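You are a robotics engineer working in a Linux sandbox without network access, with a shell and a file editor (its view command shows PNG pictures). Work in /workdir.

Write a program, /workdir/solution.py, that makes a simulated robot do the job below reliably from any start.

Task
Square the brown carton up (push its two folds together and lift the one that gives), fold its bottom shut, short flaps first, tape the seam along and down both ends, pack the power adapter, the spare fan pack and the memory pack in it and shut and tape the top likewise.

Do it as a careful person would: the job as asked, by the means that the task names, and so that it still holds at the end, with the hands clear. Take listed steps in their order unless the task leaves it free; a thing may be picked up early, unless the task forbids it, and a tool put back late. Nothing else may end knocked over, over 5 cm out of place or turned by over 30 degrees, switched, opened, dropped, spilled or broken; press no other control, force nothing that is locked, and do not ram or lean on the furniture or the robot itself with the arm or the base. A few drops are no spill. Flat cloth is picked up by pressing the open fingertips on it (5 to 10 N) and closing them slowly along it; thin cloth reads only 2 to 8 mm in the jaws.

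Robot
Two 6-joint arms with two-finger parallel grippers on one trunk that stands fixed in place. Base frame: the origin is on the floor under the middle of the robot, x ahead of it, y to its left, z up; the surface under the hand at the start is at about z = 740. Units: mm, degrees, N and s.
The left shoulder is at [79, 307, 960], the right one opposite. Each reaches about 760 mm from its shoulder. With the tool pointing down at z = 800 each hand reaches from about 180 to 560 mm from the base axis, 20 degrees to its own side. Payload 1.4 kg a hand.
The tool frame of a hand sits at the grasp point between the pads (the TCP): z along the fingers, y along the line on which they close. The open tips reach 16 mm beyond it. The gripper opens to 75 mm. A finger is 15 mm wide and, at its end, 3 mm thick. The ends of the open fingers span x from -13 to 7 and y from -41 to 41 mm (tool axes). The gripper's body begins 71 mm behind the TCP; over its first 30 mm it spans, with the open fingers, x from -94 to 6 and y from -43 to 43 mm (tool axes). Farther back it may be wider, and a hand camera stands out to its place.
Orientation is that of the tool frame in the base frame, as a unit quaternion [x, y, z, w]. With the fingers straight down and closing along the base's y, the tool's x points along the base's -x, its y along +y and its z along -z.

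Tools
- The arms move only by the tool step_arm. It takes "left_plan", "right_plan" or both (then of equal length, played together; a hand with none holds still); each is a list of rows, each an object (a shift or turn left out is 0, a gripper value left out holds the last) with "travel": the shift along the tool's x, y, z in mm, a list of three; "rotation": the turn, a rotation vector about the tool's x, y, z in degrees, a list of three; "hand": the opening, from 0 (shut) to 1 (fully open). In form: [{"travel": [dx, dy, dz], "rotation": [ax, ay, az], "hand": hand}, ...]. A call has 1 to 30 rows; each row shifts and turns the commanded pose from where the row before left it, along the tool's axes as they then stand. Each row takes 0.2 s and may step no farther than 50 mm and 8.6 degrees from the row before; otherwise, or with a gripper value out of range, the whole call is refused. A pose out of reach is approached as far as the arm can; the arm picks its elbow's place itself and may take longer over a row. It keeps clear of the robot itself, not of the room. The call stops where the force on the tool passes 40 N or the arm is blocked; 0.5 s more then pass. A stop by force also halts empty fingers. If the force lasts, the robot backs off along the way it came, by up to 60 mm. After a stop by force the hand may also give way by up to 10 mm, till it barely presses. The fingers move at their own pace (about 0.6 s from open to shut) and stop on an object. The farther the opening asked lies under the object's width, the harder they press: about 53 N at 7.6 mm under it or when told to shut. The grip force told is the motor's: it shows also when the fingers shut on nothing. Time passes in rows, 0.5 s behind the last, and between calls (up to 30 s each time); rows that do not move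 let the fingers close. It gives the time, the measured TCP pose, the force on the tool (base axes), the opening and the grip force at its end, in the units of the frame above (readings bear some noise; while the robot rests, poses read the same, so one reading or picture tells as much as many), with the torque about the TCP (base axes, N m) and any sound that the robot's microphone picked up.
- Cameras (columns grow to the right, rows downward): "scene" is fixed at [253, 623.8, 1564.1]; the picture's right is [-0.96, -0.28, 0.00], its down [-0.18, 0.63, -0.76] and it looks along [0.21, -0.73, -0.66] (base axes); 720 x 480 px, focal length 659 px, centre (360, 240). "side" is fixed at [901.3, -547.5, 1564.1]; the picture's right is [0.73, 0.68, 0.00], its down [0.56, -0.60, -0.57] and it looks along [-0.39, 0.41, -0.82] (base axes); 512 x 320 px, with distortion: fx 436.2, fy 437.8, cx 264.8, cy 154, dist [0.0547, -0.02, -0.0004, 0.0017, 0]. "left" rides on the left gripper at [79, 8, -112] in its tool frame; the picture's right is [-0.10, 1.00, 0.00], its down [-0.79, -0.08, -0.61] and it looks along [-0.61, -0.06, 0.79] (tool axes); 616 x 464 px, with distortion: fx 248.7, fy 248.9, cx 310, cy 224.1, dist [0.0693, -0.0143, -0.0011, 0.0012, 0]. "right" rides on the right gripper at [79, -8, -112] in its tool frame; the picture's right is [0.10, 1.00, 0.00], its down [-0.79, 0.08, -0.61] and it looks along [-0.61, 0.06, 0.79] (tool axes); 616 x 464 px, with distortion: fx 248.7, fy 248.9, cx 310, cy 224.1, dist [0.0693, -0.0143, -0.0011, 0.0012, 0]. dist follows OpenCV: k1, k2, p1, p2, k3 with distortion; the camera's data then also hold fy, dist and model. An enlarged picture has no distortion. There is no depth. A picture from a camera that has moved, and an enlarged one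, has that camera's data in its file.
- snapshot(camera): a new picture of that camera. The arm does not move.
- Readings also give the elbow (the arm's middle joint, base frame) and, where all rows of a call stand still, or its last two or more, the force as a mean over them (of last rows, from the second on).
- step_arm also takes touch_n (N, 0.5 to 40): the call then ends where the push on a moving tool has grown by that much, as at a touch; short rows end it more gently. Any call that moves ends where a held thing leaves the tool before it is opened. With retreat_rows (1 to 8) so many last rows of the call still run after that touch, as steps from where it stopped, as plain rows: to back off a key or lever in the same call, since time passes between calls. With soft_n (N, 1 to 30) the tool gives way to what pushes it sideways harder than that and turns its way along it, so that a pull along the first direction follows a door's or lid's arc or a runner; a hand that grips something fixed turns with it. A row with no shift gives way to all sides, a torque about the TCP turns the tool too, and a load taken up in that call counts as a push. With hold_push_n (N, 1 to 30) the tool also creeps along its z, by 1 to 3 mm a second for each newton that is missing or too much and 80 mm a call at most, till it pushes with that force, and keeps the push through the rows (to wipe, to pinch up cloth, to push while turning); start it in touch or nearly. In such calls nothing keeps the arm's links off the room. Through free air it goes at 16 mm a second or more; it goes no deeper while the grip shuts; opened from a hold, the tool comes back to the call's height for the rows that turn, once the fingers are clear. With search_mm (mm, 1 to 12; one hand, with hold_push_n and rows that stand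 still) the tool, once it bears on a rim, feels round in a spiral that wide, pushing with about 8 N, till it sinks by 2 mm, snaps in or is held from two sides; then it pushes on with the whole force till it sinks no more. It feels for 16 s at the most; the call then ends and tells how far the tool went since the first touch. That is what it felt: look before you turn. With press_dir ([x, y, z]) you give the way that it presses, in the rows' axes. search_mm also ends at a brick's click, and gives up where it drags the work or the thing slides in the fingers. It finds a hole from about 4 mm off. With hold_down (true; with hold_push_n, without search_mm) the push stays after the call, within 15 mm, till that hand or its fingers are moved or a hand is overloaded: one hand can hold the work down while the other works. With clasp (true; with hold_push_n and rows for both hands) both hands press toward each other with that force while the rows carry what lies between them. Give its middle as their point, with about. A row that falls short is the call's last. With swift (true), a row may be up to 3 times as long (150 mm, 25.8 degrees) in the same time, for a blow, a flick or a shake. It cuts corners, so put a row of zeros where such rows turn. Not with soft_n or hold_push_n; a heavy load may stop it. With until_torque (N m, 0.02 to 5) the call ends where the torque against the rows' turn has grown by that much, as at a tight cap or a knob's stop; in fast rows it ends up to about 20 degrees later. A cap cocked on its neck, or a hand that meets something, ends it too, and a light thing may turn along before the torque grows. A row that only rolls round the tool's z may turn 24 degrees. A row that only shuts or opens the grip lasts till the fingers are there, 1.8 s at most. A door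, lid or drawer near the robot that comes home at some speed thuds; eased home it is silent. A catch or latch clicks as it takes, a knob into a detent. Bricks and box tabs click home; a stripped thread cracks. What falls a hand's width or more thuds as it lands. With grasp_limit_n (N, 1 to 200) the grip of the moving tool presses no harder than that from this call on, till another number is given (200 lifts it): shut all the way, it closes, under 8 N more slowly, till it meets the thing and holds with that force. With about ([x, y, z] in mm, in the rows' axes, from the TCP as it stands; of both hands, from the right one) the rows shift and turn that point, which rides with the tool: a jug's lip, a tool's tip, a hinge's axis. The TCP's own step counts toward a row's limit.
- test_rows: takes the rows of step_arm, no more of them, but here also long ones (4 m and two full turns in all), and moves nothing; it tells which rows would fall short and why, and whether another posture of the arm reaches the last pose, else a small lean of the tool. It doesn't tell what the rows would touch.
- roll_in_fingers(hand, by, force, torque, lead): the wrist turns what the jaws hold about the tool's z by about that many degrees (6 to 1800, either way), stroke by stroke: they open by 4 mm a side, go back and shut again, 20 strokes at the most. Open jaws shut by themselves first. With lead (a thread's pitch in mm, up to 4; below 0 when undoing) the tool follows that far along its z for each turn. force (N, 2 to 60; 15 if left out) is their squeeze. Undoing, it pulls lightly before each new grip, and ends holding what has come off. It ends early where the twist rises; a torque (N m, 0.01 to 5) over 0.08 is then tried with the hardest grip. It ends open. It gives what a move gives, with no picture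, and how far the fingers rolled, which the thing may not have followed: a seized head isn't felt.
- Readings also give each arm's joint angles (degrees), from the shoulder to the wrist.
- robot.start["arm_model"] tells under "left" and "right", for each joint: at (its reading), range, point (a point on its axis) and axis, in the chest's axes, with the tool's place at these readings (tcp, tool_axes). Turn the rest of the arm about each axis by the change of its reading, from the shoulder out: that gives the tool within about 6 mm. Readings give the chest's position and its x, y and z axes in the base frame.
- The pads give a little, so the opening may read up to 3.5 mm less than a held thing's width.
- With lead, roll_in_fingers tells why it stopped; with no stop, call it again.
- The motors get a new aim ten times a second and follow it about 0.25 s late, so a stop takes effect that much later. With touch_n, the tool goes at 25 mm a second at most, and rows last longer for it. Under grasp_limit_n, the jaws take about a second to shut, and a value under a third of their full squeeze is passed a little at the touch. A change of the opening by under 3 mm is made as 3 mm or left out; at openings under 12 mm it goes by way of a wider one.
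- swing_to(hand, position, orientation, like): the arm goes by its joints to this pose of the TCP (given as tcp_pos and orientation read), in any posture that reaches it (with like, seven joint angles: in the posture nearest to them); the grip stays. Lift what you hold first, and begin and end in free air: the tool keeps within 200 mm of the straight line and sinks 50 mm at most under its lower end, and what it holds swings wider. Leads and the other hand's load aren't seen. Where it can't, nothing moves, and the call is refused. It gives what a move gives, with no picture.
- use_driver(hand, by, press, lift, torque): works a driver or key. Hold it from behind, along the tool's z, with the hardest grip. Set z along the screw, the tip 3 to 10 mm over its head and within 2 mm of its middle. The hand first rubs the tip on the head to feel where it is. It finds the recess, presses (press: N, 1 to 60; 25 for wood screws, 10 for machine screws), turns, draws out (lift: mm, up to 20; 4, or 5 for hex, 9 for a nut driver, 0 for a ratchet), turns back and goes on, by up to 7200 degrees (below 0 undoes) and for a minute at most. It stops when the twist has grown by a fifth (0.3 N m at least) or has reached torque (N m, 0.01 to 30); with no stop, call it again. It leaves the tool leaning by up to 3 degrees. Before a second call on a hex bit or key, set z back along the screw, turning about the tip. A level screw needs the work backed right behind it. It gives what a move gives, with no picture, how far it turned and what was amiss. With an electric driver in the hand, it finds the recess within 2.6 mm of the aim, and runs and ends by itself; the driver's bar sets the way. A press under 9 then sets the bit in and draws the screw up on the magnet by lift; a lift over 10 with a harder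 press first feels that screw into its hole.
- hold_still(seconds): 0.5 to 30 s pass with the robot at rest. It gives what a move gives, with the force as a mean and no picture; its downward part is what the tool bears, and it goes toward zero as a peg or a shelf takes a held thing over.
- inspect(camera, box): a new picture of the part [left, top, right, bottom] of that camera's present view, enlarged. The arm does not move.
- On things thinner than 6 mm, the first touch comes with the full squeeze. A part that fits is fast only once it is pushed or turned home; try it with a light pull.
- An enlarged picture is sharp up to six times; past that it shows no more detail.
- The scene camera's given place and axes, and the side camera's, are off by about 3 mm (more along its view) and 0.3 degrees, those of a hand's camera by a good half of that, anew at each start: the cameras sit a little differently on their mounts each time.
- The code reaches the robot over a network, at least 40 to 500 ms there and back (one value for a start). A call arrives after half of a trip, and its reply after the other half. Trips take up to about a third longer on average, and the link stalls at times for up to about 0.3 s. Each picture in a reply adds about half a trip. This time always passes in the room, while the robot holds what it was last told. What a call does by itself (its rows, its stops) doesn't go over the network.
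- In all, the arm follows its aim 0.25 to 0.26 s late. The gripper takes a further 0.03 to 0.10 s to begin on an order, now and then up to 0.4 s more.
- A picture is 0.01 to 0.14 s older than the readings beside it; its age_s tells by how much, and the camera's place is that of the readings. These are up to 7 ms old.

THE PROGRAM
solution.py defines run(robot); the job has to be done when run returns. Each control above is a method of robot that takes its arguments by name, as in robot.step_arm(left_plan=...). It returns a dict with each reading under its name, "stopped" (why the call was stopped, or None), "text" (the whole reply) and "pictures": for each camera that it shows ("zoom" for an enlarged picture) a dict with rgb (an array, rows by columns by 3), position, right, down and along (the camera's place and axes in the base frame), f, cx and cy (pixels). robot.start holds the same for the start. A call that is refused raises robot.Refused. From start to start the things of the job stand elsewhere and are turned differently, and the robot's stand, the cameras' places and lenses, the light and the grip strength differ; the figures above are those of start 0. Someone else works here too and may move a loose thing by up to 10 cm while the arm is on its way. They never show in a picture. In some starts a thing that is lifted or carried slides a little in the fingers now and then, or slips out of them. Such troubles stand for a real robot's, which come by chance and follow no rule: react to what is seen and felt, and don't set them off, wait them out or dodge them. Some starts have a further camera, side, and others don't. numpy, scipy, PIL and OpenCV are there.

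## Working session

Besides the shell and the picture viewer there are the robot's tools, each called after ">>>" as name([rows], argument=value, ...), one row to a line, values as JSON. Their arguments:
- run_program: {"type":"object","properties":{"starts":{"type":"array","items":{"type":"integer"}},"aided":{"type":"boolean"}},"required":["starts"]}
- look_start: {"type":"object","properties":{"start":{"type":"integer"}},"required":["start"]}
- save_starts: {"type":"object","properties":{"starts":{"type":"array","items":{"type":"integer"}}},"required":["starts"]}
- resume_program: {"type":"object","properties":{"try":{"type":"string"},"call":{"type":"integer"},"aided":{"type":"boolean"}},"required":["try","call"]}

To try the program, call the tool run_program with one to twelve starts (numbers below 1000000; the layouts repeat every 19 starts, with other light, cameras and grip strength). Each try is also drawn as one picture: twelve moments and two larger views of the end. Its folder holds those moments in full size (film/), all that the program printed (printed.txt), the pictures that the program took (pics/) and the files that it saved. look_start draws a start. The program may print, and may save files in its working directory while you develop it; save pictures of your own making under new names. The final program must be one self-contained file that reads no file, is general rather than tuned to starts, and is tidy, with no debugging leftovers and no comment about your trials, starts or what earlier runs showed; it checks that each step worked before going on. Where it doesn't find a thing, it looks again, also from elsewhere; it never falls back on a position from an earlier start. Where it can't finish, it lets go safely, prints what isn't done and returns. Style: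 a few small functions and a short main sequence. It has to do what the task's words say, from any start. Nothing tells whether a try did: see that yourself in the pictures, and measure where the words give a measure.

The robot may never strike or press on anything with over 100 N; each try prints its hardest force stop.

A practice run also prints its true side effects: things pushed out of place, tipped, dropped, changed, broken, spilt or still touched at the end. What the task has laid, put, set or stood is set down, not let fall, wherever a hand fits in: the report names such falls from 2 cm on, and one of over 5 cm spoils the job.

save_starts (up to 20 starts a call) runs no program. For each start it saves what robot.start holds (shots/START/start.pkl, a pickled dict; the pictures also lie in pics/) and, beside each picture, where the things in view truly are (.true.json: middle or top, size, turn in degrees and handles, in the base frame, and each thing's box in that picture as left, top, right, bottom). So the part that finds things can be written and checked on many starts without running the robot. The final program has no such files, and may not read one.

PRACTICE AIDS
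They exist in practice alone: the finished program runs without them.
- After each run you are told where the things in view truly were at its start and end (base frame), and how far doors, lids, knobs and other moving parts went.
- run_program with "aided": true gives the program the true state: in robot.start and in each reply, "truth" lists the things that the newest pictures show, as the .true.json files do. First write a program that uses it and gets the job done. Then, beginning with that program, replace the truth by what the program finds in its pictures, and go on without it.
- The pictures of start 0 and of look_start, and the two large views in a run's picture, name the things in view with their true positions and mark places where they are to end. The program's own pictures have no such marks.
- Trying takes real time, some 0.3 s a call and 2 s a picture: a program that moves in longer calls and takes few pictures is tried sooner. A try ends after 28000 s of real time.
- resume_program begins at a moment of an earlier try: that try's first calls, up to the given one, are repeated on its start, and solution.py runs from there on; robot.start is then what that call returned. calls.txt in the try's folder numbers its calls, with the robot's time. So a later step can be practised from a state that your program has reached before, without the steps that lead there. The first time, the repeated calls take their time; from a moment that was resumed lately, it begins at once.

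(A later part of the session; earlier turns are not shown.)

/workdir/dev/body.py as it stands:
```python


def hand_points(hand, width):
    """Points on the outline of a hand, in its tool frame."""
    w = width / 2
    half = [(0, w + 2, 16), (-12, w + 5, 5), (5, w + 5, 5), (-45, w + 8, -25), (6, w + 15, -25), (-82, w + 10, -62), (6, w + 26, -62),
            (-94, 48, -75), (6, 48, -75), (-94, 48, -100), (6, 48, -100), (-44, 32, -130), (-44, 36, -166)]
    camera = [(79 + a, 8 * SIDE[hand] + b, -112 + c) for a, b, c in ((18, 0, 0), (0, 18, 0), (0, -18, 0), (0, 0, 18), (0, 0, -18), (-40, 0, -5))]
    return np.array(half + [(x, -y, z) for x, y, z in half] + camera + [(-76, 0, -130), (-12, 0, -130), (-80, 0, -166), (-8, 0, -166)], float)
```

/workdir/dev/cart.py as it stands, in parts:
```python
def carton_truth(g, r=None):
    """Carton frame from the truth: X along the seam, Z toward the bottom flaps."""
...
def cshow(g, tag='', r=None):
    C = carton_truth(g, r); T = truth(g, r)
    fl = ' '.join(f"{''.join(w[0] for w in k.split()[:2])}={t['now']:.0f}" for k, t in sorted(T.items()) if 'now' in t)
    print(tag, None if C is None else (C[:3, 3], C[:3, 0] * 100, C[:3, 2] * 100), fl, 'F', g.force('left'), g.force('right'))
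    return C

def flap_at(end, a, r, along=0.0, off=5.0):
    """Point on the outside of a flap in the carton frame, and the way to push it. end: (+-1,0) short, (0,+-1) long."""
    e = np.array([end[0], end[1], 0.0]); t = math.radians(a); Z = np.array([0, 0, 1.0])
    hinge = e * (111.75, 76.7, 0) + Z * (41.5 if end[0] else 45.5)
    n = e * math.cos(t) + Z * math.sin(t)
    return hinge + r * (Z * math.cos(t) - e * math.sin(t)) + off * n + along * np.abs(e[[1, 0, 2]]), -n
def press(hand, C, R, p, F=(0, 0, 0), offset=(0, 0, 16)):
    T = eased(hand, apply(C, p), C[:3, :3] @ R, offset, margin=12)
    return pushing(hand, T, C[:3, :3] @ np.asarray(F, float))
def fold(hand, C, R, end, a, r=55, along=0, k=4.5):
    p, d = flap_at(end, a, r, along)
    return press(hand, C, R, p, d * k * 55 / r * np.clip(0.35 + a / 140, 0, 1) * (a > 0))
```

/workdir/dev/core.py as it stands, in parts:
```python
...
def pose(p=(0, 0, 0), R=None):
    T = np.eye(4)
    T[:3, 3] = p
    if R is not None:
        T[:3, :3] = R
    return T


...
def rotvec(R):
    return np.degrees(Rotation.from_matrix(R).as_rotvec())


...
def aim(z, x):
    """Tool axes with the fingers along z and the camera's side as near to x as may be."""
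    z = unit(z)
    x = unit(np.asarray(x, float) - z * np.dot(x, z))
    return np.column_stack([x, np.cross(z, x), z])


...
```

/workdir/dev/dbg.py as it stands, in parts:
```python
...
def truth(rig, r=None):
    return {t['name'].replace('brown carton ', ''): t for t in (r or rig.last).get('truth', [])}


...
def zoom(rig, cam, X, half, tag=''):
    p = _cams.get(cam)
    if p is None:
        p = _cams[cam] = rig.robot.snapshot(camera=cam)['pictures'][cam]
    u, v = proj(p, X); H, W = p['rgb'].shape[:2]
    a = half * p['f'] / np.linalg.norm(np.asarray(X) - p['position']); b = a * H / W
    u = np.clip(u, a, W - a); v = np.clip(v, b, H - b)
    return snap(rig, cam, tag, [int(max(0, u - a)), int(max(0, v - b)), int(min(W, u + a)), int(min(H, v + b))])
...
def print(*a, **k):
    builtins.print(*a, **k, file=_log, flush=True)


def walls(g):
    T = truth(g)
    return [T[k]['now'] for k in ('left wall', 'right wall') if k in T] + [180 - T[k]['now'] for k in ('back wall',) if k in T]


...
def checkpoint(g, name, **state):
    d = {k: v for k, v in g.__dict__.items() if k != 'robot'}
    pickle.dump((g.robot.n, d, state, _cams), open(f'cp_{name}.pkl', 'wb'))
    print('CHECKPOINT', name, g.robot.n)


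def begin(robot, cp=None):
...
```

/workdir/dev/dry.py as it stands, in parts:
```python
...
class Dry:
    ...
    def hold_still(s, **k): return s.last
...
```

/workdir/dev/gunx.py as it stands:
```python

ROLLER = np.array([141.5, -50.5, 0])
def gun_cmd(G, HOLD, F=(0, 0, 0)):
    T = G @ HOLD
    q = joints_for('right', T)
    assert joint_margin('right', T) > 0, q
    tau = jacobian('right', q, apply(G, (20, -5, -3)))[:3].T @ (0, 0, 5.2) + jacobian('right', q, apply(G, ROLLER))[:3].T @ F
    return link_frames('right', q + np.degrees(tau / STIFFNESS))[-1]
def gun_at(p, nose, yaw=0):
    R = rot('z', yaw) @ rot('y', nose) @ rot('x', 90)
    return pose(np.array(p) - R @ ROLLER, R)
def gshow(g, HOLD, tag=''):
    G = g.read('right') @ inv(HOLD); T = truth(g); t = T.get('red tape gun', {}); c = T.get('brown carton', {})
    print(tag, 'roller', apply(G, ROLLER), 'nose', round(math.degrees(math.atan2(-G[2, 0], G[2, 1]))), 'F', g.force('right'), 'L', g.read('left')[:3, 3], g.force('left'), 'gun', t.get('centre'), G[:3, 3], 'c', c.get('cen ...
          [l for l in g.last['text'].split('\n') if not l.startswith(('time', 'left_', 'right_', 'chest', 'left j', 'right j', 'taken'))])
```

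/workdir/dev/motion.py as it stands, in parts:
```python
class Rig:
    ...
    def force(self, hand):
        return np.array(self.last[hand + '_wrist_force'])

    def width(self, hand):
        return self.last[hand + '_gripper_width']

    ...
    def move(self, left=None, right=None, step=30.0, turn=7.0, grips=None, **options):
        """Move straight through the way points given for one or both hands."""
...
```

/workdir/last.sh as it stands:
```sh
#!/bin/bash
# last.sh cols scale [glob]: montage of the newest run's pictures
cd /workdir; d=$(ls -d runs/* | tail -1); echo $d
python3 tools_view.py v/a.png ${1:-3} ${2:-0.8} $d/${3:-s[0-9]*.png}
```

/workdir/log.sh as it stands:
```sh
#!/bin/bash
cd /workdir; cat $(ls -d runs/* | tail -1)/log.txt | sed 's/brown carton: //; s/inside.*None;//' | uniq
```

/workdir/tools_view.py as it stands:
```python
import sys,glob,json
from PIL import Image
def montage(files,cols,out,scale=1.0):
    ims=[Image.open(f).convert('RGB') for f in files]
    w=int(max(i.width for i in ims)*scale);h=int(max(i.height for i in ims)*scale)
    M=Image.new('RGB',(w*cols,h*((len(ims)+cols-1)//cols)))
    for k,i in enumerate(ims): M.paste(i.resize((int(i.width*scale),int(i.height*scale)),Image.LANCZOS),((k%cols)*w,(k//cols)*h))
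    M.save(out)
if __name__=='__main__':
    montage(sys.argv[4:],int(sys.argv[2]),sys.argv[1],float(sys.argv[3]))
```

View /workdir/v/a.png

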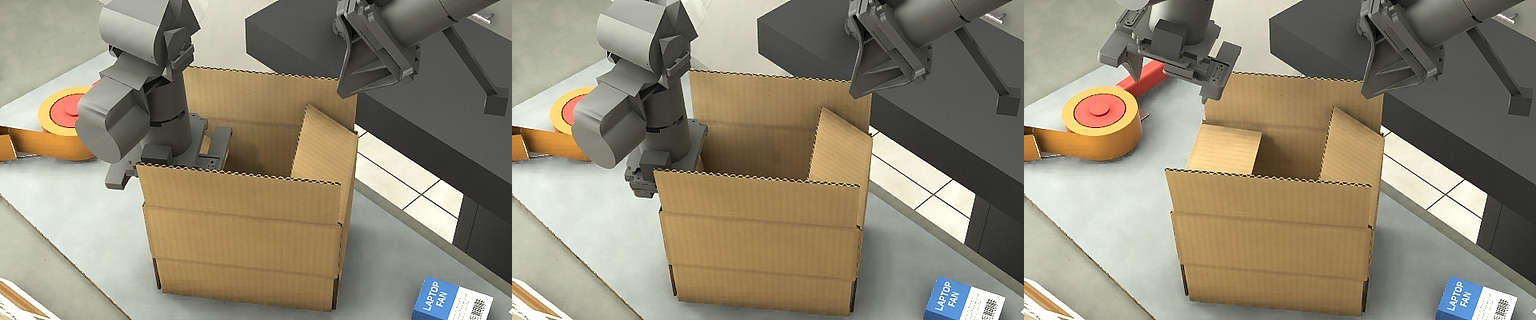

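```bash
cd /workdir/dev; cat > e16.py <<'EOF'
def run(robot):
    g, s = begin(robot, ('024', 'P1'))
    C = cshow(g)
    RR = aim((0, 0.15, -1), (0, 1, 0)); RL = aim((-1, 0, -1), (1, 0, 0))
    P = lambda x, z, F=(0, 0, 0): press('right', C, RR, (x, 8, z), F)
    L = lambda a, r=55: fold('left', C, RL, (1, 0), a, r, 0)
    def Rr(a):
        p, d = flap_at((-1, 0), a, 58)
        return P(p[0] - 39, p[2], d * 4.3 * np.clip(0.35 + a / 140, 0, 1) * (a > 0))
    g.move(left=pose((0, 0, 30)) @ g.cmd['left'])
    g.move(pose((0, 0, 60)) @ L(-35), P(-190, 135), grips={'left': 50, 'right': 75})
    g.move(L(-35), Rr(-35)); cshow(g)
    for a in (0, 20, 40, 60, 75):
        g.move(L(a), Rr(a), step=8); cshow(g, a)
    g.move(L(92, 50), P(-96, 45, (0, 0, -4)), step=8); cshow(g)
    C = cshow(g)
    g.move(right=P(-96, 5, (0, 0, -4)), step=8); cshow(g)
    zoom(g, 'side', C[:3, 3] + (0, 0, 50), 300)
    for w in (55, 40, 25, 10):
        g.move(right=[P(-116 + w / 2, 3, (0, 0, -4))] * 3, step=8, grips={'right': w}, grasp_limit_n=30); cshow(g, g.width('right'))
    g.move(right=[P(-96, 10)] * 3, step=8, grips={'right': 75}); cshow(g, g.width('right'))
    g.move(right=[P(-96, 50), P(-110, 135)], step=12); C = cshow(g)
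    g.move(left=fold('left', C, RL, (1, 0), 92, 50, -30), grips={'left': 0}, step=5); cshow(g)
    checkpoint(g, 'short')
    RF = aim((0, -0.5, -1), (0, 1, 0))
    F = lambda a: fold('right', C, RF, (0, 1), a, 55, -10)
    g.move(right=[press('right', C, RF, (-80, 110, 140)), F(-35)], grips={'right': 50})
    for a in (0, 20, 40, 60, 75, 92):
        g.move(right=F(a), step=8); cshow(g, a)
    zoom(g, 'side', C[:3, 3] + (0, 0, 50), 300)
    C = cshow(g)
    B = lambda a: fold('left', C, RL, (0, -1), a, 55, 70)
    g.move(left=[press('left', C, RL, (140, -30, 70)), press('left', C, RL, (150, -115, 90)), B(-35)], step=15); cshow(g)
    for a in (0, 20, 40, 60, 75, 92):
        g.move(left=B(a), step=8); cshow(g, a)
    zoom(g, 'side', C[:3, 3] + (0, 0, 50), 300)
    checkpoint(g, 'long')
    for k in range(3):
        g.move(right=[F(60), F(20)], step=10); cshow(g, 'released')
        g.move(right=[F(60), F(92)], step=10); cshow(g, 'again')
    g.last = g.robot.hold_still(seconds=30); cshow(g)
    g.move([B(60), B(20)], [F(60), F(20)], step=10); cshow(g, 'released')
    checkpoint(g, 'free')
EOF
./mk.sh core.py motion.py dbg.py body.py cart.py gunx.py plan.py e16.py; python3 dry.py 024 P1
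```

```text
dry ok
```

>>> resume_program(try="024_start15", call=51, aided=true)

```text
start 15: the program ran to its end; ended at 214 s after 42 calls; force stops 4, the hardest at 43 N; side effects: parcel front bottom is still touched; parcel does not stay where it was left; picture: runs/031_start15/film.png
truly, at the start (base frame, mm): brown carton middle [375.0, -129.0, 750.0], turned -90.0 degrees; power adapter middle [526.0, 106.0, 763.0], turned -71.0 degrees; brown carton inside top [335.0, -129.0, 826.0], turned -90.0 degrees; spare fan pack middle [302.0, 67.0, 761.0], turned -155.0 degrees; memory pack middle [420.0, 240.0, 757.0], turned -104.0 degrees; brown carton back wall middle [375.0, -279.0, 759.0], turned to 178.0 degrees (shut 90.0, open 0.0); grey work board middle [405.0, -204.0, 744.0], turned -90.0 degrees; brown carton back bottom flap middle [292.0, -279.0, 759.0], turned to 0.0 degrees (shut 90.0, open 0.0); brown carton right wall middle [375.0, -314.0, 752.0], turned to 2.0 degrees (shut 90.0, open 0.0); brown carton back top flap middle [459.0, -278.0, 759.0], turned to 0.0 degrees (shut 90.0, open 0.0); brown carton right bottom flap middle [296.0, -314.0, 752.0], turned to -0.0 degrees (shut 90.0, open 0.0); brown carton left wall middle [375.0, -94.0, 756.0], turned to 2.0 degrees (shut 90.0, open 0.0); brown carton front bottom flap middle [291.0, -129.0, 750.0], turned to 0.0 degrees (shut 90.0, open 0.0); brown carton right top flap middle [455.0, -313.0, 752.0], turned to -0.0 degrees (shut 90.0, open 0.0); brown carton front top flap middle [459.0, -128.0, 750.0], turned to 0.0 degrees (shut 90.0, open 0.0); brown carton left bottom flap middle [295.0, -94.0, 756.0], turned to 0.0 degrees (shut 90.0, open 0.0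)
truly, at the end (base frame, mm): brown carton middle [428.0, -230.0, 887.0], turned -9.0 degrees; power adapter middle [526.0, 106.0, 763.0], turned -71.0 degrees; brown carton inside top [441.0, -149.0, 915.0], turned -9.0 degrees; spare fan pack middle [300.0, 85.0, 761.0], turned -158.0 degrees; memory pack middle [420.0, 241.0, 757.0], turned -103.0 degrees; brown carton front bottom flap middle [430.0, -218.0, 970.0], turned to 0.4 degrees (shut 90.0, open 0.0); brown carton left bottom flap middle [357.0, -134.0, 956.0], turned to 0.9 degrees (shut 90.0, open 0.0); brown carton right bottom flap middle [564.0, -164.0, 952.0], turned to 23.6 degrees (shut 90.0, open 0.0); brown carton back bottom flap middle [505.0, -80.0, 949.0], turned to -8.3 degrees (shut 90.0, open 0.0); brown carton left wall middle [355.0, -145.0, 877.0], turned to 69.7 degrees (shut 90.0, open 0.0); brown carton front top flap middle [426.0, -242.0, 804.0], turned to -1.2 degrees (shut 90.0, open 0.0); brown carton right wall middle [576.0, -182.0, 877.0], turned to 69.7 degrees (shut 90.0, open 0.0); brown carton back wall middle [502.0, -97.0, 867.0], turned to 110.3 degrees (shut 90.0, open 0.0); brown carton left top flap middle [353.0, -155.0, 798.0], turned to -0.8 degrees (shut 90.0, open 0.0); brown carton right top flap middle [574.0, -193.0, 798.0], turned to -0.9 degrees (shut 90.0, open 0.0); grey work board middle [405.0, -203.0, 744.0], turned -90.0 degrees
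truly, parts that move: brown carton back wall turns from 90 (shut) to 0 (open) degrees: 178 at the start, 95.4 to 178 on the way, 110.3 at the end; brown carton back bottom flap turns from 90 (shut) to 0 (open) degrees: 0 at the start, -21.3 to 0 on the way, -8.3 at the end; brown carton right wall turns from 90 (shut) to 0 (open) degrees: 2 at the start, 2 to 84.6 on the way, 69.7 at the end; brown carton back top flap turns from 90 (shut) to 0 (open) degrees: 0 at the start, -0.9 to 18.7 on the way, 17.1 at the end; brown carton right bottom flap turns from 90 (shut) to 0 (open) degrees: -0 at the start, -0 to 46.5 on the way, 23.6 at the end; brown carton left wall turns from 90 (shut) to 0 (open) degrees: 2 at the start, 2 to 84.6 on the way, 69.7 at the end; brown carton front bottom flap turns from 90 (shut) to 0 (open) degrees: 0 at the start, -2.8 to 10.5 on the way, 0.4 at the end; brown carton right top flap turns from 90 (shut) to 0 (open) degrees: -0 at the start, -5.5 to -0 on the way, -0.9 at the end
```

```bash
cd /workdir; ./log.sh | sed 's/array//g; s/  */ /g'; ./last.sh 3 1.0
```

```text
 (([ 395.4, -141. , 869. ]), ([-60., 80., -0.]), ([ 0., 0., 100.])) bb=-4 bt=0 bw=95 fb=0 ft=1 lb=1 lt=1 lw=85 rb=-0 rw=85 F [ 1. -1.9 0.6] [-1.5 0.1 -0.6]
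 (([ 395.4, -141. , 869. ]), ([-60., 80., -0.]), ([ 0., 0., 100.])) bb=-4 bt=0 bw=95 fb=0 ft=1 lb=1 lt=1 lw=85 rb=-0 rt=-0 rw=85 F [ 0.7 -0.1 1.1] [2.3 0.7 2. ]
0 (([ 395.4, -141. , 869. ]), ([-60., 80., -0.]), ([ 0., 0., 100.])) bb=-4 bt=0 bw=95 fb=0 ft=1 lb=2 lt=1 lw=85 rb=3 rt=-0 rw=85 F [-2.3 1.6 -1. ] [ 2.6 -0.4 0.7]
20 (([ 392.4, -141.4, 869. ]), ([-62.2, 78.3, -0. ]), ([ 0., 0., 100.])) bb=-4 bt=0 bw=96 fb=0 ft=1 lb=15 lt=1 lw=84 rb=16 rt=-0 rw=84 F [-3.6 5.4 0. ] [ 0.9 -3.1 0.4]
40 (([ 377.1, -161.9, 869. ]), ([-80.8, 58.9, -0. ]), ([ 0., 0., 100.])) bb=-6 bt=-0 bw=111 fb=-3 ft=1 lb=14 lt=1 lw=69 rb=22 rt=-0 rw=69 F [-4.4 6.2 1.1] [ 0.7 -3.7 0.2]
60 (([ 375.5, -166.5, 869. ]), ([-82.9, 55.9, -0. ]), ([ 0., 0., 100.])) bb=-16 bt=0 bw=113 fb=-1 ft=1 lb=8 lt=1 lw=67 rb=38 rt=-0 rw=67 F [-4.1 5. 2.6] [ 6.1 -3.5 9.2]
75 (([ 375.5, -165.6, 869. ]), ([-82.9, 55.9, -0. ]), ([ 0., 0., 100.])) bb=-17 bt=0 bw=113 fb=-1 ft=1 lb=9 lt=1 lw=67 rb=41 rt=-0 rw=67 F [-6.7 6.5 5.4] [ 3.5 -3.9 10.7]
 (([ 374.5, -167.5, 869. ]), ([-82.9, 55.9, -0. ]), ([ 0., 0., 100.])) bb=-18 bt=-1 bw=113 fb=-1 ft=2 lb=7 lt=1 lw=67 rb=42 rt=-0 rw=67 F [-5.7 7.2 13.7] [ 1.9 -4.6 13.9]
 (([ 375.1, -166.9, 869. ]), ([-83.4, 55.2, -0. ]), ([ 0., 0., 100.])) bb=-20 bt=-1 bw=113 fb=-1 ft=2 lb=7 lt=1 lw=67 rb=44 rt=-0 rw=67 F [-5.6 6.4 11.8] [ 2.8 -4.7 20.3]
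56.3 (([ 375. , -167.7, 869. ]), ([-83.4, 55.2, -0. ]), ([ 0., 0., 100.])) bb=-21 bt=-1 bw=113 fb=-1 ft=2 lb=7 lt=1 lw=67 rb=45 rt=-0 rw=67 F [-5.4 7.1 12.2] [ 2.6 -6.6 17. ]
39.0 (([ 377.1, -168.4, 869. ]), ([-83.4, 55.2, -0. ]), ([ 0., 0., 100.])) bb=-19 bt=-0 bw=112 fb=-1 ft=2 lb=6 lt=1 lw=68 rb=46 rt=-0 rw=68 F [-5.8 8.2 11.3] [ 1.4 -5.8 16.7]
24.6 (([ 378.7, -169.5, 869. ]), ([-83.7, 54.8, -0. ]), ([ 0., 0., 100.])) bb=-19 bt=0 bw=110 fb=-1 ft=2 lb=6 lt=1 lw=70 rb=45 rt=-0 rw=70 F [-5.4 6.4 10.6] [-0.9 -4.4 15.5]
9.9 (([ 379. , -170.5, 869. ]), ([-83.7, 54.8, -0. ]), ([ 0., 0., 100.])) bb=-19 bt=1 bw=110 fb=-1 lb=6 lt=1 lw=70 rb=43 rt=-0 rw=70 F [-5.9 7. 10.7] [-2.2 -2.5 15.5]
73.8 (([ 379.1, -170.6, 869. ]), ([-83.7, 54.8, -0. ]), ([ 0., 0., 100.])) bb=-19 bt=1 bw=110 fb=-1 ft=2 lb=6 lt=1 lw=70 rb=46 rt=-0 rw=70 F [-6.9 7.2 11.1] [ 6.7 -6.3 11.9]
 (([ 400.7, -180.5, 874.1]), ([-86.7, 49.8, -0.4]), ([ 3. , 6. , 99.8])) bb=-12 bt=-0 bw=106 fb=-1 ft=1 lb=3 lt=1 lw=74 rb=24 rt=-0 rw=74 F [-1.9 1.7 3.1] [-1.3 -0.2 -1.1]
 (([ 426.8, -215.2, 871.3]), ([-94.8, 31.9, 0.3]), ([ 1., 2., 100.])) bb=-12 bt=-1 bw=96 fb=-1 ft=1 lb=5 lt=1 lw=84 rb=24 rw=84 F [-2.3 1.7 1.4] [-1. -0.3 -0.3]
CHECKPOINT short 69
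0 (([ 426. , -205.3, 869. ]), ([-95.1, 31. , -0. ]), ([ 0., 0., 100.])) bb=-12 bt=6 bw=100 fb=2 ft=-2 lb=5 lt=1 lw=80 rb=24 rw=80 F [-3.6 5.3 5.1] [-1.8 -7.2 4.7]
20 (([ 431.2, -189.1, 868.3]), ([-95.4, 30.1, -0.3]), ([ 0., 1., 100.])) bb=-8 bt=11 bw=103 fb=1 ft=-4 lb=6 lt=1 lw=77 rb=24 rw=77 F [-2.6 6.1 3.6] [-4.1 -9.5 8.4]
40 (([ 434.2, -180.1, 867.7]), ([-95.4, 30.1, -0.6]), ([ 0., 2., 100.])) bb=-8 bt=17 bw=103 fb=1 ft=-8 lb=6 lt=1 lw=77 rb=24 rt=-1 rw=77 F [-2.1 6.1 3.8] [-4.5 -8.7 14.2]
60 (([ 436.9, -177.4, 866.6]), ([-95.4, 30.1, 0.1]), ([ 1., 3., 100.])) bb=-8 bt=19 bw=102 fb=2 ft=-2 lb=6 lt=1 lw=78 rb=24 rt=-2 rw=78 F [-2.1 3.5 2.5] [ -6.1 -11.4 22.7]
75 (([ 436.9, -177.4, 866.6]), ([-95.4, 30.1, 0.1]), ([ 1., 3., 100.])) bb=-8 bt=19 bw=102 fb=2 ft=-2 lb=6 lt=1 lw=78 rb=24 rt=-2 rw=78 F [-2. 2.3 2.4] [ -6.8 -12. 30.9]
stopped stopped in row 3 (right hand): the force on the tool passed its limit at 42 N (the readings are from after the stop); the commanded pose is now the measured one
92 (([ 435.4, -182.6, 867.7]), ([-95.4, 30.1, -0.6]), ([ 0., 2., 100.])) bb=-8 bt=15 bw=102 fb=1 ft=0 lb=5 lt=1 lw=78 rb=24 rt=-1 rw=78 F [ 0.9 -0.2 0.2] [-1.4 -1.2 3.3]
 (([ 435.4, -182.6, 867.7]), ([-95.4, 30.1, -0.6]), ([ 0., 2., 100.])) bb=-8 bt=15 bw=102 fb=1 ft=0 lb=5 lt=1 lw=78 rb=24 rt=-1 rw=78 F [ 0.9 -0.2 0.2] [-1.4 -1.2 3.3]
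 (([ 435.4, -182.6, 868.3]), ([-95.4, 30.1, -0.3]), ([ 0., 1., 100.])) bb=-8 bt=15 bw=102 fb=2 ft=1 lb=4 lt=1 lw=78 rb=24 rw=78 F [-1.4 2. -0.8] [-1.6 -1.3 2.9]
0 (([ 435.4, -182.6, 868.3]), ([-95.4, 30.1, -0.3]), ([ 0., 1., 100.])) bb=-4 bt=15 bw=102 fb=2 ft=1 lb=4 lt=1 lw=78 rb=24 rw=78 F [-0.3 2.7 -1.2] [-2.5 -2.2 3. ]
20 (([ 435.1, -186. , 869. ]), ([-95.4, 30.1, -0. ]), ([ 0., 0., 100.])) bb=-3 bt=9 bw=103 fb=2 ft=2 lb=4 lt=1 lw=77 rb=24 rw=77 F [0. 4.7 2.9] [-2.7 -3.5 5. ]
40 (([ 434.8, -190.4, 869. ]), ([-95.4, 30.1, -0. ]), ([ 0., 0., 100.])) bb=-4 bt=6 bw=104 fb=2 ft=5 lb=4 lt=1 lw=76 rb=24 rw=76 F [-0.5 9.8 3. ] [-1.9 -4.4 6.7]
60 (([ 436.5, -196.1, 869. ]), ([-95.4, 30.1, -0. ]), ([ 0., 0., 100.])) bb=-5 bt=4 bw=106 fb=2 ft=8 lb=3 lt=0 lw=74 rb=24 rw=74 F [1.4 7. 9.5] [-3. -4.7 3.8]
75 (([ 435.6, -196.2, 869. ]), ([-95.4, 30.1, -0. ]), ([ 0., 0., 100.])) bb=-5 bt=4 bw=106 fb=2 ft=8 lb=3 lt=0 lw=74 rb=24 rw=74 F [-1.2 10.8 12.6] [-2.5 -6.5 4. ]
92 (([ 435.7, -197.3, 869. ]), ([-95.4, 30.1, -0. ]), ([ 0., 0., 100.])) bb=-5 bt=4 bw=106 fb=2 ft=8 lb=3 lt=0 lw=74 rb=24 rw=74 F [-3.2 10.7 16.7] [-3. -5.5 5.5]
CHECKPOINT long 85
released (([ 442.7, -178.3, 867.3]), ([-95.4, 29.8, 0.4]), ([ 1., 2., 100.])) bb=-5 bt=17 bw=106 fb=2 ft=-5 lb=3 lt=0 lw=74 rb=23 rt=-2 rw=74 F [-2.6 13.8 18.4] [-8.3 -7.5 13.4]
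stopped stopped in row 7 (right hand): the force on the tool passed its limit at 43 N (the readings are from after the stop); the commanded pose is now the measured one
again (([ 436.5, -179. , 869.4]), ([-96.5, 26.1, -0.3]), ([ 0., 1., 100.])) bb=-7 bt=11 bw=112 fb=2 ft=-1 lb=2 lt=0 lw=68 rb=23 rt=-2 rw=68 F [1. 1.5 0.6] [-2.3 -1.2 3.3]
released (([ 445.3, -172.4, 866.6]), ([-96.3, 27.1, 0.2]), ([ 1., 3., 100.])) bb=-6 bt=19 bw=107 fb=2 ft=-1 lb=2 lt=0 lw=73 rb=23 rt=-3 rw=73 F [-0.5 0.4 1.6] [-5.2 -4.3 12.9]
stopped stopped in row 8 (right hand): the force on the tool passed its limit at 43 N (the readings are from after the stop); the commanded pose is now the measured one
again (([ 449.7, -167.4, 868.2]), ([-98.2, 19. , -0.6]), ([ 0., 3., 100.])) bb=-9 bt=16 bw=116 fb=9 ft=-1 lb=-2 lt=-0 lw=64 rb=24 rt=-4 rw=64 F [ 0.9 -1. 0.5] [-0.6 -1.5 4.1]
released (([ 456.9, -166.5, 866.6]), ([-98. , 20. , 0.4]), ([ 1., 3., 100.])) bb=-8 bt=18 bw=110 fb=10 ft=-0 lb=-1 lt=-0 lw=70 rb=24 rt=-4 rw=70 F [ 0.2 0.4 -0.5] [-3.6 0.1 8.9]
stopped stopped in row 8 (right hand): the force on the tool passed its limit at 43 N (the readings are from after the stop); the commanded pose is now the measured one
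again (([ 458.7, -161.7, 867.1]), ([-98.9, 15. , -0.4]), ([ 0., 3., 100.])) bb=-9 bt=18 bw=117 fb=10 ft=-1 lb=-2 lt=-1 lw=63 rb=24 rt=-6 rw=63 F [ 1.4 -1.1 -0.3] [-0.8 -1.2 5.6]
 (([ 459.5, -161.6, 867.8]), ([-98.7, 15.9, -0.3]), ([ 0., 2., 100.])) bb=-9 bt=17 bw=116 fb=9 ft=-1 lb=-2 lt=-1 lw=64 rb=24 rt=-5 rw=64 F [ 0.2 -0.8 0.6] [-1.2 -1.5 5.1]
released (([ 465.1, -164.2, 876.9]), ([-98.7, 15.9, -0.3]), ([ 2., 14., 99.])) bb=-8 bw=111 fb=0 ft=-1 lb=1 lt=-1 lw=69 rb=24 rt=-1 rw=69 F [ 0.2 -0.5 0.1] [-1.1 -0.7 1.9]
CHECKPOINT free 93
runs/031_start15
```

View /workdir/v/a.png

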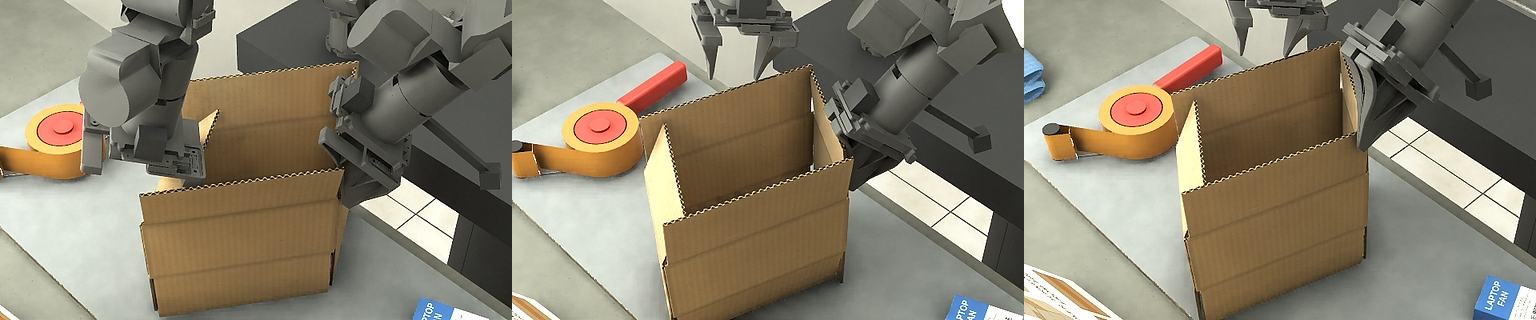

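```bash
cd /workdir/dev; cat >> cart.py <<'EOF'
def wedge(hand, C, R, end, a, along=0.0, slope=41, s=22, T0=None):
    """Command that holds a flap at angle a with a steep push on its edge."""
    T0 = T0 or (240 if end[0] else 330)
    e = np.array([end[0], end[1], 0.0]); Z = np.array([0, 0, 1.0])
    g = math.radians(max(a, slope))
    p = flap_at(end, a, 76, along, 0)[0] + s * (e * math.sin(g) - Z * math.cos(g)) + 4 * (e * math.cos(g) + Z * math.sin(g))
    lean = math.radians(np.clip(90 - a, 0, 22))
    F = T0 * np.clip(0.4 + a / 25, 0, 1) / ((76 if a < slope else 76 - s) * max(math.sin(math.radians(a) + lean), 0.3))
    return press(hand, C, R, p, F * (-e * math.sin(lean) - Z * math.cos(lean)))
def watch(g, C, tag='', limit=25):
    N = cshow(g, tag)
    if N is not None and (np.linalg.norm(N[:3, 3] - C[:3, 3]) > limit or np.linalg.norm(rotvec(N[:3, :3] @ C[:3, :3].T)) > 12 or abs(np.mean(walls(g)) - 88) > 14):
        zoom(g, 'side', C[:3, 3] + (0, 0, 50), 300); raise SystemExit
    return N
def cshow(g, tag='', r=None):
    C = carton_truth(g, r); T = truth(g, r)
    fl = ' '.join(f"{''.join(w[0] for w in k.split()[:2])}={t['now']:.0f}" for k, t in sorted(T.items()) if 'now' in t and ('bottom' in k or abs(t['now']) > 3 and 'top' in k))
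    print(tag, None if C is None else f"{C[:3, 3].round()} y{math.degrees(math.atan2(C[1, 0], C[0, 0])):.0f} t{math.degrees(math.acos(min(1, C[2, 2]))):.0f} w{np.mean(walls(g)):.0f}", fl, 'F', g.force('left').round(), g.force('right').round())
    return C
EOF
cat > e17.py <<'EOF'
def run(robot):
    try: go(robot)
    except SystemExit: print('ABORT')
def go(robot):
    g, s = begin(robot, ('024', 'P1'))
    C = cshow(g)
    g.move(left=[pose((0, 0, 30)) @ g.cmd['left'], pose((-60, 130, 30)) @ g.cmd['left']])
    for e in (1, -1):
        R = aim((0.47 * e, -0.05, -1), (0, 1, 0))
        W = lambda a: wedge('right', C, R, (e, 0), a, 15)
        g.move(right=[press('right', C, R, (-130, 60, 150)), press('right', C, R, (e * 130, 15, 150)), press('right', C, R, (e * 130, 15, 105))][e < 0:], grips={'right': 0}); watch(g, C)
        for a in (0, 15, 30, 45, 60, 75, 90):
            g.move(right=[W(max(0, a - 7.5)), W(a)], step=8); watch(g, C, a)
            if a == 30: zoom(g, 'side', C[:3, 3] + (0, 0, 50), 300)
        g.move(right=[W(70), press('right', C, R, (e * 100, 15, 100)), press('right', C, R, (e * 110, 15, 140))], step=15); C = watch(g, C, 'off')
    checkpoint(g, 'short')
    zoom(g, 'side', C[:3, 3] + (0, 0, 50), 300)
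EOF
./mk.sh core.py motion.py dbg.py body.py cart.py gunx.py plan.py e17.py; python3 dry.py 024 P1
```

```text
dry ok
```

>>> resume_program(try="024_start15", call=51, aided=true)

```text
start 15: the program ran to its end; ended at 147 s after 22 calls; force stops 0; side effects: none; picture: runs/032_start15/film.png
truly, at the start (base frame, mm): brown carton middle [375.0, -129.0, 750.0], turned -90.0 degrees; power adapter middle [526.0, 106.0, 763.0], turned -71.0 degrees; brown carton inside top [335.0, -129.0, 826.0], turned -90.0 degrees; spare fan pack middle [302.0, 67.0, 761.0], turned -155.0 degrees; memory pack middle [420.0, 240.0, 757.0], turned -104.0 degrees; brown carton back wall middle [375.0, -279.0, 759.0], turned to 178.0 degrees (shut 90.0, open 0.0); grey work board middle [405.0, -204.0, 744.0], turned -90.0 degrees; brown carton back bottom flap middle [292.0, -279.0, 759.0], turned to 0.0 degrees (shut 90.0, open 0.0); brown carton right wall middle [375.0, -314.0, 752.0], turned to 2.0 degrees (shut 90.0, open 0.0); brown carton back top flap middle [459.0, -278.0, 759.0], turned to 0.0 degrees (shut 90.0, open 0.0); brown carton right bottom flap middle [296.0, -314.0, 752.0], turned to -0.0 degrees (shut 90.0, open 0.0); brown carton left wall middle [375.0, -94.0, 756.0], turned to 2.0 degrees (shut 90.0, open 0.0); brown carton front bottom flap middle [291.0, -129.0, 750.0], turned to 0.0 degrees (shut 90.0, open 0.0); brown carton right top flap middle [455.0, -313.0, 752.0], turned to -0.0 degrees (shut 90.0, open 0.0); brown carton front top flap middle [459.0, -128.0, 750.0], turned to 0.0 degrees (shut 90.0, open 0.0); brown carton left bottom flap middle [295.0, -94.0, 756.0], turned to 0.0 degrees (shut 90.0, open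 0.0)
truly, at the end (base frame, mm): brown carton middle [340.0, -193.0, 869.0], turned -52.0 degrees; power adapter middle [526.0, 106.0, 763.0], turned -71.0 degrees; brown carton inside top [401.0, -147.0, 909.0], turned -52.0 degrees; spare fan pack middle [300.0, 85.0, 761.0], turned -158.0 degrees; memory pack middle [420.0, 241.0, 757.0], turned -104.0 degrees; brown carton right bottom flap middle [454.0, -215.0, 940.0], turned to 41.9 degrees (shut 90.0, open 0.0); brown carton front bottom flap middle [340.0, -193.0, 953.0], turned to 0.3 degrees (shut 90.0, open 0.0); brown carton right wall middle [470.0, -236.0, 869.0], turned to 89.4 degrees (shut 90.0, open 0.0); brown carton back bottom flap middle [465.0, -99.0, 953.0], turned to -3.5 degrees (shut 90.0, open 0.0); brown carton left bottom flap middle [346.0, -75.0, 943.0], turned to 33.9 degrees (shut 90.0, open 0.0); brown carton back wall middle [463.0, -101.0, 869.0], turned to 90.6 degrees (shut 90.0, open 0.0); brown carton left wall middle [333.0, -58.0, 869.0], turned to 89.4 degrees (shut 90.0, open 0.0); brown carton right top flap middle [470.0, -236.0, 790.0], turned to -0.0 degrees (shut 90.0, open 0.0); brown carton front top flap middle [341.0, -193.0, 786.0], turned to 0.9 degrees (shut 90.0, open 0.0); brown carton back top flap middle [462.0, -101.0, 786.0], turned to 0.9 degrees (shut 90.0, open 0.0); grey work board middle [405.0, -204.0, 744.0], turned -90.0 degrees
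truly, parts that move: brown carton back wall turns from 90 (shut) to 0 (open) degrees: 178 at the start, 90.6 to 178 on the way, 90.6 at the end; brown carton back bottom flap turns from 90 (shut) to 0 (open) degrees: 0 at the start, -3.5 to 0 on the way, -3.5 at the end; brown carton right wall turns from 90 (shut) to 0 (open) degrees: 2 at the start, 2 to 89.4 on the way, 89.4 at the end; brown carton back top flap turns from 90 (shut) to 0 (open) degrees: 0 at the start, 0 to 0.9 on the way, 0.9 at the end; brown carton right bottom flap turns from 90 (shut) to 0 (open) degrees: -0 at the start, -0 to 84.3 on the way, 41.9 at the end; brown carton left wall turns from 90 (shut) to 0 (open) degrees: 2 at the start, 2 to 89.4 on the way, 89.4 at the end; brown carton front bottom flap turns from 90 (shut) to 0 (open) degrees: 0 at the start, 0 to 0.4 on the way, 0.3 at the end; brown carton right top flap turns from 90 (shut) to 0 (open) degrees: -0 at the start, -0 to -0 on the way, -0 at the end
```

```bash
cd /workdir; ./log.sh | sed 's/array//g; s/  */ /g'; ./last.sh 3 1.0
```

```text
 [ 395. -141. 869.] y127 t0 w85 bb=-4 fb=0 lb=1 rb=-0 F [ 1. -2. 1.] [-2. 0. -1.]
 [ 395. -141. 869.] y127 t0 w85 bb=-4 fb=0 lb=1 rb=-0 F [-0. -1. 1.] [2. 1. 1.]
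0 [ 395. -141. 869.] y127 t0 w85 bb=-4 fb=0 lb=2 rb=-0 F [ 0. -1. 1.] [-0. 0. 3.]
15 [ 396. -141. 869.] y127 t0 w85 bb=-4 fb=0 lb=13 rb=-0 F [ 0. -1. 0.] [-1. 4. 3.]
30 [ 401. -147. 869.] y128 t0 w88 bb=-4 fb=0 lb=16 rb=-0 F [0. 0. 0.] [-2. 3. 4.]
45 [ 401. -147. 869.] y128 t0 w88 bb=-4 fb=0 lb=32 rb=-0 F [-0. 0. 0.] [-3. 2. 3.]
60 [ 401. -147. 869.] y128 t0 w88 bb=-4 fb=0 lb=37 rb=-0 F [ 0. -0. 1.] [1. 4. 7.]
75 [ 401. -147. 869.] y128 t0 w88 bb=-4 fb=0 lb=47 rb=-0 F [ 0. -1. 1.] [-2. 2. 6.]
90 [ 401. -147. 869.] y128 t0 w88 bb=-4 fb=0 lb=70 rb=-0 F [ 0. -0. 1.] [-0. 1. 7.]
off [ 404. -151. 869.] y128 t0 w87 bb=-4 fb=0 lb=34 rb=-0 F [ 1. -0. -0.] [-1. -1. -1.]
 [ 404. -151. 869.] y128 t0 w87 bb=-4 fb=0 lb=34 rb=-0 F [ 0. -1. -0.] [-0. -0. 1.]
0 [ 404. -151. 869.] y128 t0 w87 bb=-4 fb=0 lb=34 rb=2 F [ 1. -1. 0.] [-0. -0. 3.]
15 [ 404. -151. 869.] y128 t0 w87 bb=-4 fb=0 lb=34 rb=13 F [ 0. -2. -0.] [ 3. -0. 5.]
30 [ 403. -151. 869.] y128 t0 w87 bb=-4 fb=0 lb=34 rb=23 F [0. 0. 0.] [ 3. -1. 4.]
45 [ 401. -147. 869.] y128 t0 w89 bb=-4 fb=0 lb=34 rb=37 F [ 1. -1. 0.] [ 2. -2. 5.]
60 [ 401. -147. 869.] y128 t0 w89 bb=-4 fb=0 lb=34 rb=52 F [ 1. -1. -0.] [ 2. -1. 4.]
75 [ 401. -147. 869.] y128 t0 w89 bb=-4 fb=0 lb=34 rb=70 F [ 0. -0. 0.] [ 2. -1. 4.]
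90 [ 401. -147. 869.] y128 t0 w89 bb=-4 fb=0 lb=34 rb=84 F [0. 0. 0.] [0. 0. 4.]
off [ 401. -147. 869.] y128 t0 w89 bb=-4 fb=0 lb=34 rb=42 F [ 0. -0. -0.] [-1. -1. -1.]
CHECKPOINT short 72
runs/032_start15
```

View /workdir/v/a.png

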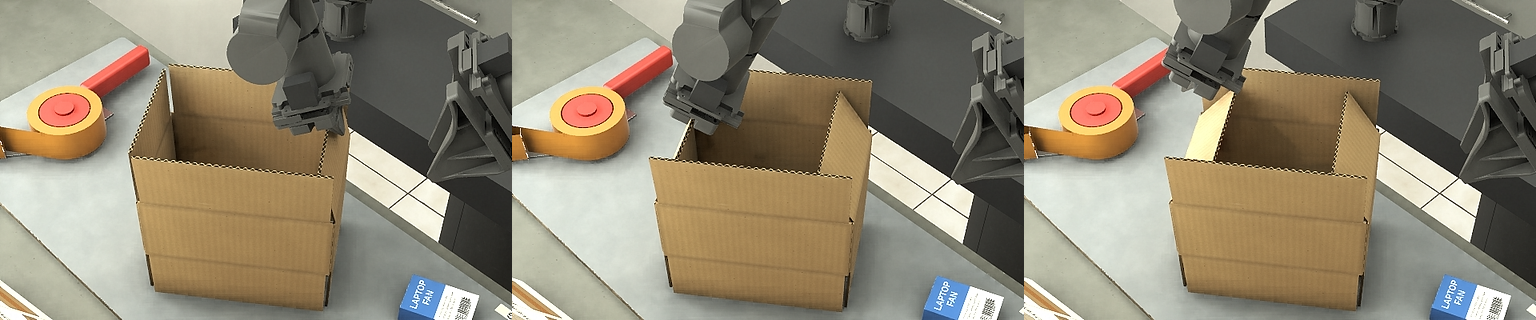

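```bash
cd /workdir/dev; cat > e18.py <<'EOF'
def run(robot):
    try: go(robot)
    except SystemExit: print('ABORT')
def go(robot):
    g, s = begin(robot, ('032', 'short'))
    C = cshow(g)
    RR = aim((0, 0.1, -1), (0, 1, 0)); RL = aim((-1, 0, -1), (1, 0, 0))
    P = lambda x, z, F=(0, 0, 0): press('right', C, RR, (x, 15, z), F)
    L = lambda a: wedge('left', C, RL, (1, 0), a, -25, slope=0, s=18)
    g.move([press('left', C, RL, (150, -25, 130)), press('left', C, RL, (105, -25, 110))], [P(-125, 135), P(-125, 100)], grips={'left': 0, 'right': 75}); watch(g, C)
    g.move([L(40), L(60), L(80), L(95)], [P(-120, 90), P(-102, 72, (0, 0, -2)), P(-98, 58, (0, 0, -3)), P(-96, 45, (0, 0, -4))], step=8); watch(g, C)
    g.move(right=P(-96, 5, (0, 0, -4)), step=8); watch(g, C)
    for w in (45, 10):
        g.move(right=[P(-116 + w / 2, 3, (0, 0, -4))] * 4, step=4, grips={'right': w}, grasp_limit_n=30); watch(g, C, g.width('right'))
    g.move(right=[P(-96, 10)] * 3, step=8, grips={'right': 75}); watch(g, C, g.width('right'))
    g.move(right=[P(-96, 50), P(-110, 135)], step=12); C = watch(g, C)
    zoom(g, 'side', C[:3, 3] + (0, 0, 50), 300)
    checkpoint(g, 'creased')
    RF = aim((0, -0.05, -1), (0, 1, 0))
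    F = lambda a: wedge('right', C, RF, (0, 1), a, -10)
    g.move(right=[press('right', C, RF, (-10, 95, 150)), press('right', C, RF, (-10, 95, 112))], grips={'right': 40})
    for a in (0, 15, 30, 45, 60, 75, 90):
        g.move(right=[F(max(0, a - 7.5)), F(a)], step=8); watch(g, C, a)
    zoom(g, 'side', C[:3, 3] + (0, 0, 50), 300)
    g.move(left=[press('left', C, RL, (90, -25, 60)), press('left', C, RL, (170, -25, 110))], step=15); watch(g, C, 'left off')
    for k in range(2):
        g.move(right=[F(60), press('right', C, RF, (-10, 65, 110))], step=10); watch(g, C, 'released')
        g.move(right=[F(45), F(70), F(92)], step=10); watch(g, C, 'again')
    g.last = g.robot.hold_still(seconds=20); cshow(g)
    g.move(right=[F(60), press('right', C, RF, (-10, 65, 110)), press('right', C, RF, (-10, 65, 150))], step=10); C = watch(g, C, 'released')
    checkpoint(g, 'front')
    RB = aim((0, -0.8, -1), (0, 1, 0))
    B = lambda a: wedge('right', C, RB, (0, -1), a, -10)
    g.move(right=[press('right', C, RB, (-10, -95, 150)), press('right', C, RB, (-10, -95, 112))], grips={'right': 40})
    for a in (0, 15, 30, 45, 60, 75, 90):
        g.move(right=[B(max(0, a - 7.5)), B(a)], step=8); watch(g, C, a)
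    zoom(g, 'side', C[:3, 3] + (0, 0, 50), 300)
    g.move(right=[B(60), press('right', C, RB, (-10, -65, 110)), press('right', C, RB, (-10, -40, 160))], step=10); C = watch(g, C, 'released')
    checkpoint(g, 'long')
    zoom(g, 'side', C[:3, 3] + (0, 0, 50), 300)
EOF
./mk.sh core.py motion.py dbg.py body.py cart.py gunx.py plan.py e18.py; python3 dry.py 032 short
```

```text
dry ok
```

>>> resume_program(try="032_start15", call=72, aided=true)

```text
start 15: the program ran to its end; ended at 172 s after 15 calls; force stops 0; side effects: parcel left bottom is still touched; parcel front bottom is still touched; picture: runs/033_start15/film.png
truly, at the start (base frame, mm): brown carton middle [375.0, -129.0, 750.0], turned -90.0 degrees; power adapter middle [526.0, 106.0, 763.0], turned -71.0 degrees; brown carton inside top [335.0, -129.0, 826.0], turned -90.0 degrees; spare fan pack middle [302.0, 67.0, 761.0], turned -155.0 degrees; memory pack middle [420.0, 240.0, 757.0], turned -104.0 degrees; brown carton back wall middle [375.0, -279.0, 759.0], turned to 178.0 degrees (shut 90.0, open 0.0); grey work board middle [405.0, -204.0, 744.0], turned -90.0 degrees; brown carton back bottom flap middle [292.0, -279.0, 759.0], turned to 0.0 degrees (shut 90.0, open 0.0); brown carton right wall middle [375.0, -314.0, 752.0], turned to 2.0 degrees (shut 90.0, open 0.0); brown carton back top flap middle [459.0, -278.0, 759.0], turned to 0.0 degrees (shut 90.0, open 0.0); brown carton right bottom flap middle [296.0, -314.0, 752.0], turned to -0.0 degrees (shut 90.0, open 0.0); brown carton left wall middle [375.0, -94.0, 756.0], turned to 2.0 degrees (shut 90.0, open 0.0); brown carton front bottom flap middle [291.0, -129.0, 750.0], turned to 0.0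 degrees (shut 90.0, open 0.0); brown carton right top flap middle [455.0, -313.0, 752.0], turned to -0.0 degrees (shut 90.0, open 0.0); brown carton front top flap middle [459.0, -128.0, 750.0], turned to 0.0 degrees (shut 90.0, open 0.0); brown carton left bottom flap middle [295.0, -94.0, 756.0], turned to 0.0 degrees (shut 90.0, open 0.0)
truly, at the end (base frame, mm): brown carton middle [372.0, -173.0, 869.0], turned -44.0 degrees; power adapter middle [526.0, 106.0, 763.0], turned -71.0 degrees; brown carton inside top [426.0, -117.0, 908.0], turned -44.0 degrees; spare fan pack middle [300.0, 85.0, 761.0], turned -158.0 degrees; memory pack middle [420.0, 241.0, 757.0], turned -104.0 degrees; brown carton left bottom flap middle [374.0, -69.0, 905.0], turned to 97.5 degrees (shut 90.0, open 0.0); brown carton front bottom flap middle [388.0, -157.0, 946.0], turned to 34.2 degrees (shut 90.0, open 0.0); brown carton left wall middle [347.0, -42.0, 869.0], turned to 87.4 degrees (shut 90.0, open 0.0); brown carton back bottom flap middle [487.0, -63.0, 952.0], turned to -6.0 degrees (shut 90.0, open 0.0); brown carton back wall middle [483.0, -66.0, 868.0], turned to 92.6 degrees (shut 90.0, open 0.0); brown carton right bottom flap middle [482.0, -169.0, 909.0], turned to 92.4 degrees (shut 90.0, open 0.0); brown carton left top flap middle [347.0, -43.0, 789.0], turned to 1.1 degrees (shut 90.0, open 0.0); brown carton right wall middle [509.0, -197.0, 869.0], turned to 87.4 degrees (shut 90.0, open 0.0); brown carton back top flap middle [477.0, -73.0, 785.0], turned to 12.3 degrees (shut 90.0, open 0.0); brown carton front top flap middle [371.0, -174.0, 786.0], turned to -1.1 degrees (shut 90.0, open 0.0); brown carton right top flap middle [508.0, -198.0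, 789.0], turned to -0.0 degrees (shut 90.0, open 0.0)
truly, parts that move: brown carton back wall turns from 90 (shut) to 0 (open) degrees: 178 at the start, 90.5 to 178 on the way, 92.6 at the end; brown carton back bottom flap turns from 90 (shut) to 0 (open) degrees: 0 at the start, -8.1 to 0 on the way, -6 at the end; brown carton right wall turns from 90 (shut) to 0 (open) degrees: 2 at the start, 2 to 89.5 on the way, 87.4 at the end; brown carton back top flap turns from 90 (shut) to 0 (open) degrees: 0 at the start, 0 to 12.3 on the way, 12.3 at the end; brown carton right bottom flap turns from 90 (shut) to 0 (open) degrees: -0 at the start, -0 to 170.3 on the way, 92.4 at the end; brown carton left wall turns from 90 (shut) to 0 (open) degrees: 2 at the start, 2 to 89.5 on the way, 87.4 at the end; brown carton front bottom flap turns from 90 (shut) to 0 (open) degrees: 0 at the start, 0 to 34.2 on the way, 34.2 at the end; brown carton right top flap turns from 90 (shut) to 0 (open) degrees: -0 at the start, -0 to -0 on the way, -0 at the end
```

```bash
cd /workdir; ./log.sh | sed 's/array//g; s/  */ /g'; ./last.sh 2 1.0
```

```text
 [ 401. -147. 869.] y128 t0 w89 bb=-4 fb=0 lb=34 rb=42 F [ 0. -0. -0.] [-1. -1. -1.]
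 [ 401. -147. 869.] y128 t0 w89 bb=-4 fb=0 lb=34 rb=42 F [-2. 2. -1.] [ 0. 1. -1.]
 [ 401. -147. 869.] y128 t0 w89 bb=-4 fb=0 lb=95 rb=88 F [ 1. -1. 3.] [ 0. -1. 3.]
 [ 405. -145. 869.] y128 t0 w90 bb=-8 bt=4 fb=0 lb=95 rb=122 F [ 1. -0. 3.] [-2. -1. 4.]
44.0 [ 405. -143. 869.] y128 t0 w88 bb=-7 bt=4 fb=0 lb=97 rb=135 F [-1. 0. 2.] [-3. -1. 2.]
stopped stopped in row 7 (right hand): the held thing left the tool; the commanded pose is now the measured one
12.3 [ 401. -136. 869.] y129 t0 w88 bb=-6 fb=0 lb=92 rb=170 F [-0. 0. 2.] [3. 1. 1.]
75.0 [ 401. -137. 869.] y129 t0 w88 bb=-6 fb=0 lb=92 rb=130 F [ 0. -0. 2.] [0. 0. 0.]
 [ 401. -137. 869.] y129 t0 w88 bb=-6 fb=0 lb=92 rb=93 F [0. 0. 1.] [-1. -1. -1.]
CHECKPOINT creased 80
0 [ 401. -137. 869.] y129 t0 w88 bb=-6 fb=3 lb=92 rb=93 F [ 0. -0. 2.] [1. 0. 6.]
15 [ 406. -133. 869.] y129 t0 w88 bb=-6 bt=6 fb=13 ft=-3 lb=92 rb=93 F [0. 0. 1.] [-3. -2. 6.]
30 [ 408. -131. 869.] y129 t0 w88 bb=-6 bt=8 fb=18 ft=-3 lb=92 rb=93 F [-0. 1. 1.] [-3. -2. 8.]
45 [ 410. -129. 869.] y129 t0 w88 bb=-6 bt=10 fb=31 lb=98 rb=93 F [1. 1. 1.] [-3. -3. 8.]
60 [ 428. -120. 868.] y136 t1 w87 bb=-6 bt=12 fb=34 lb=98 rb=92 F [1. 1. 1.] [-3. -5. 7.]
ABORT
runs/033_start15
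```

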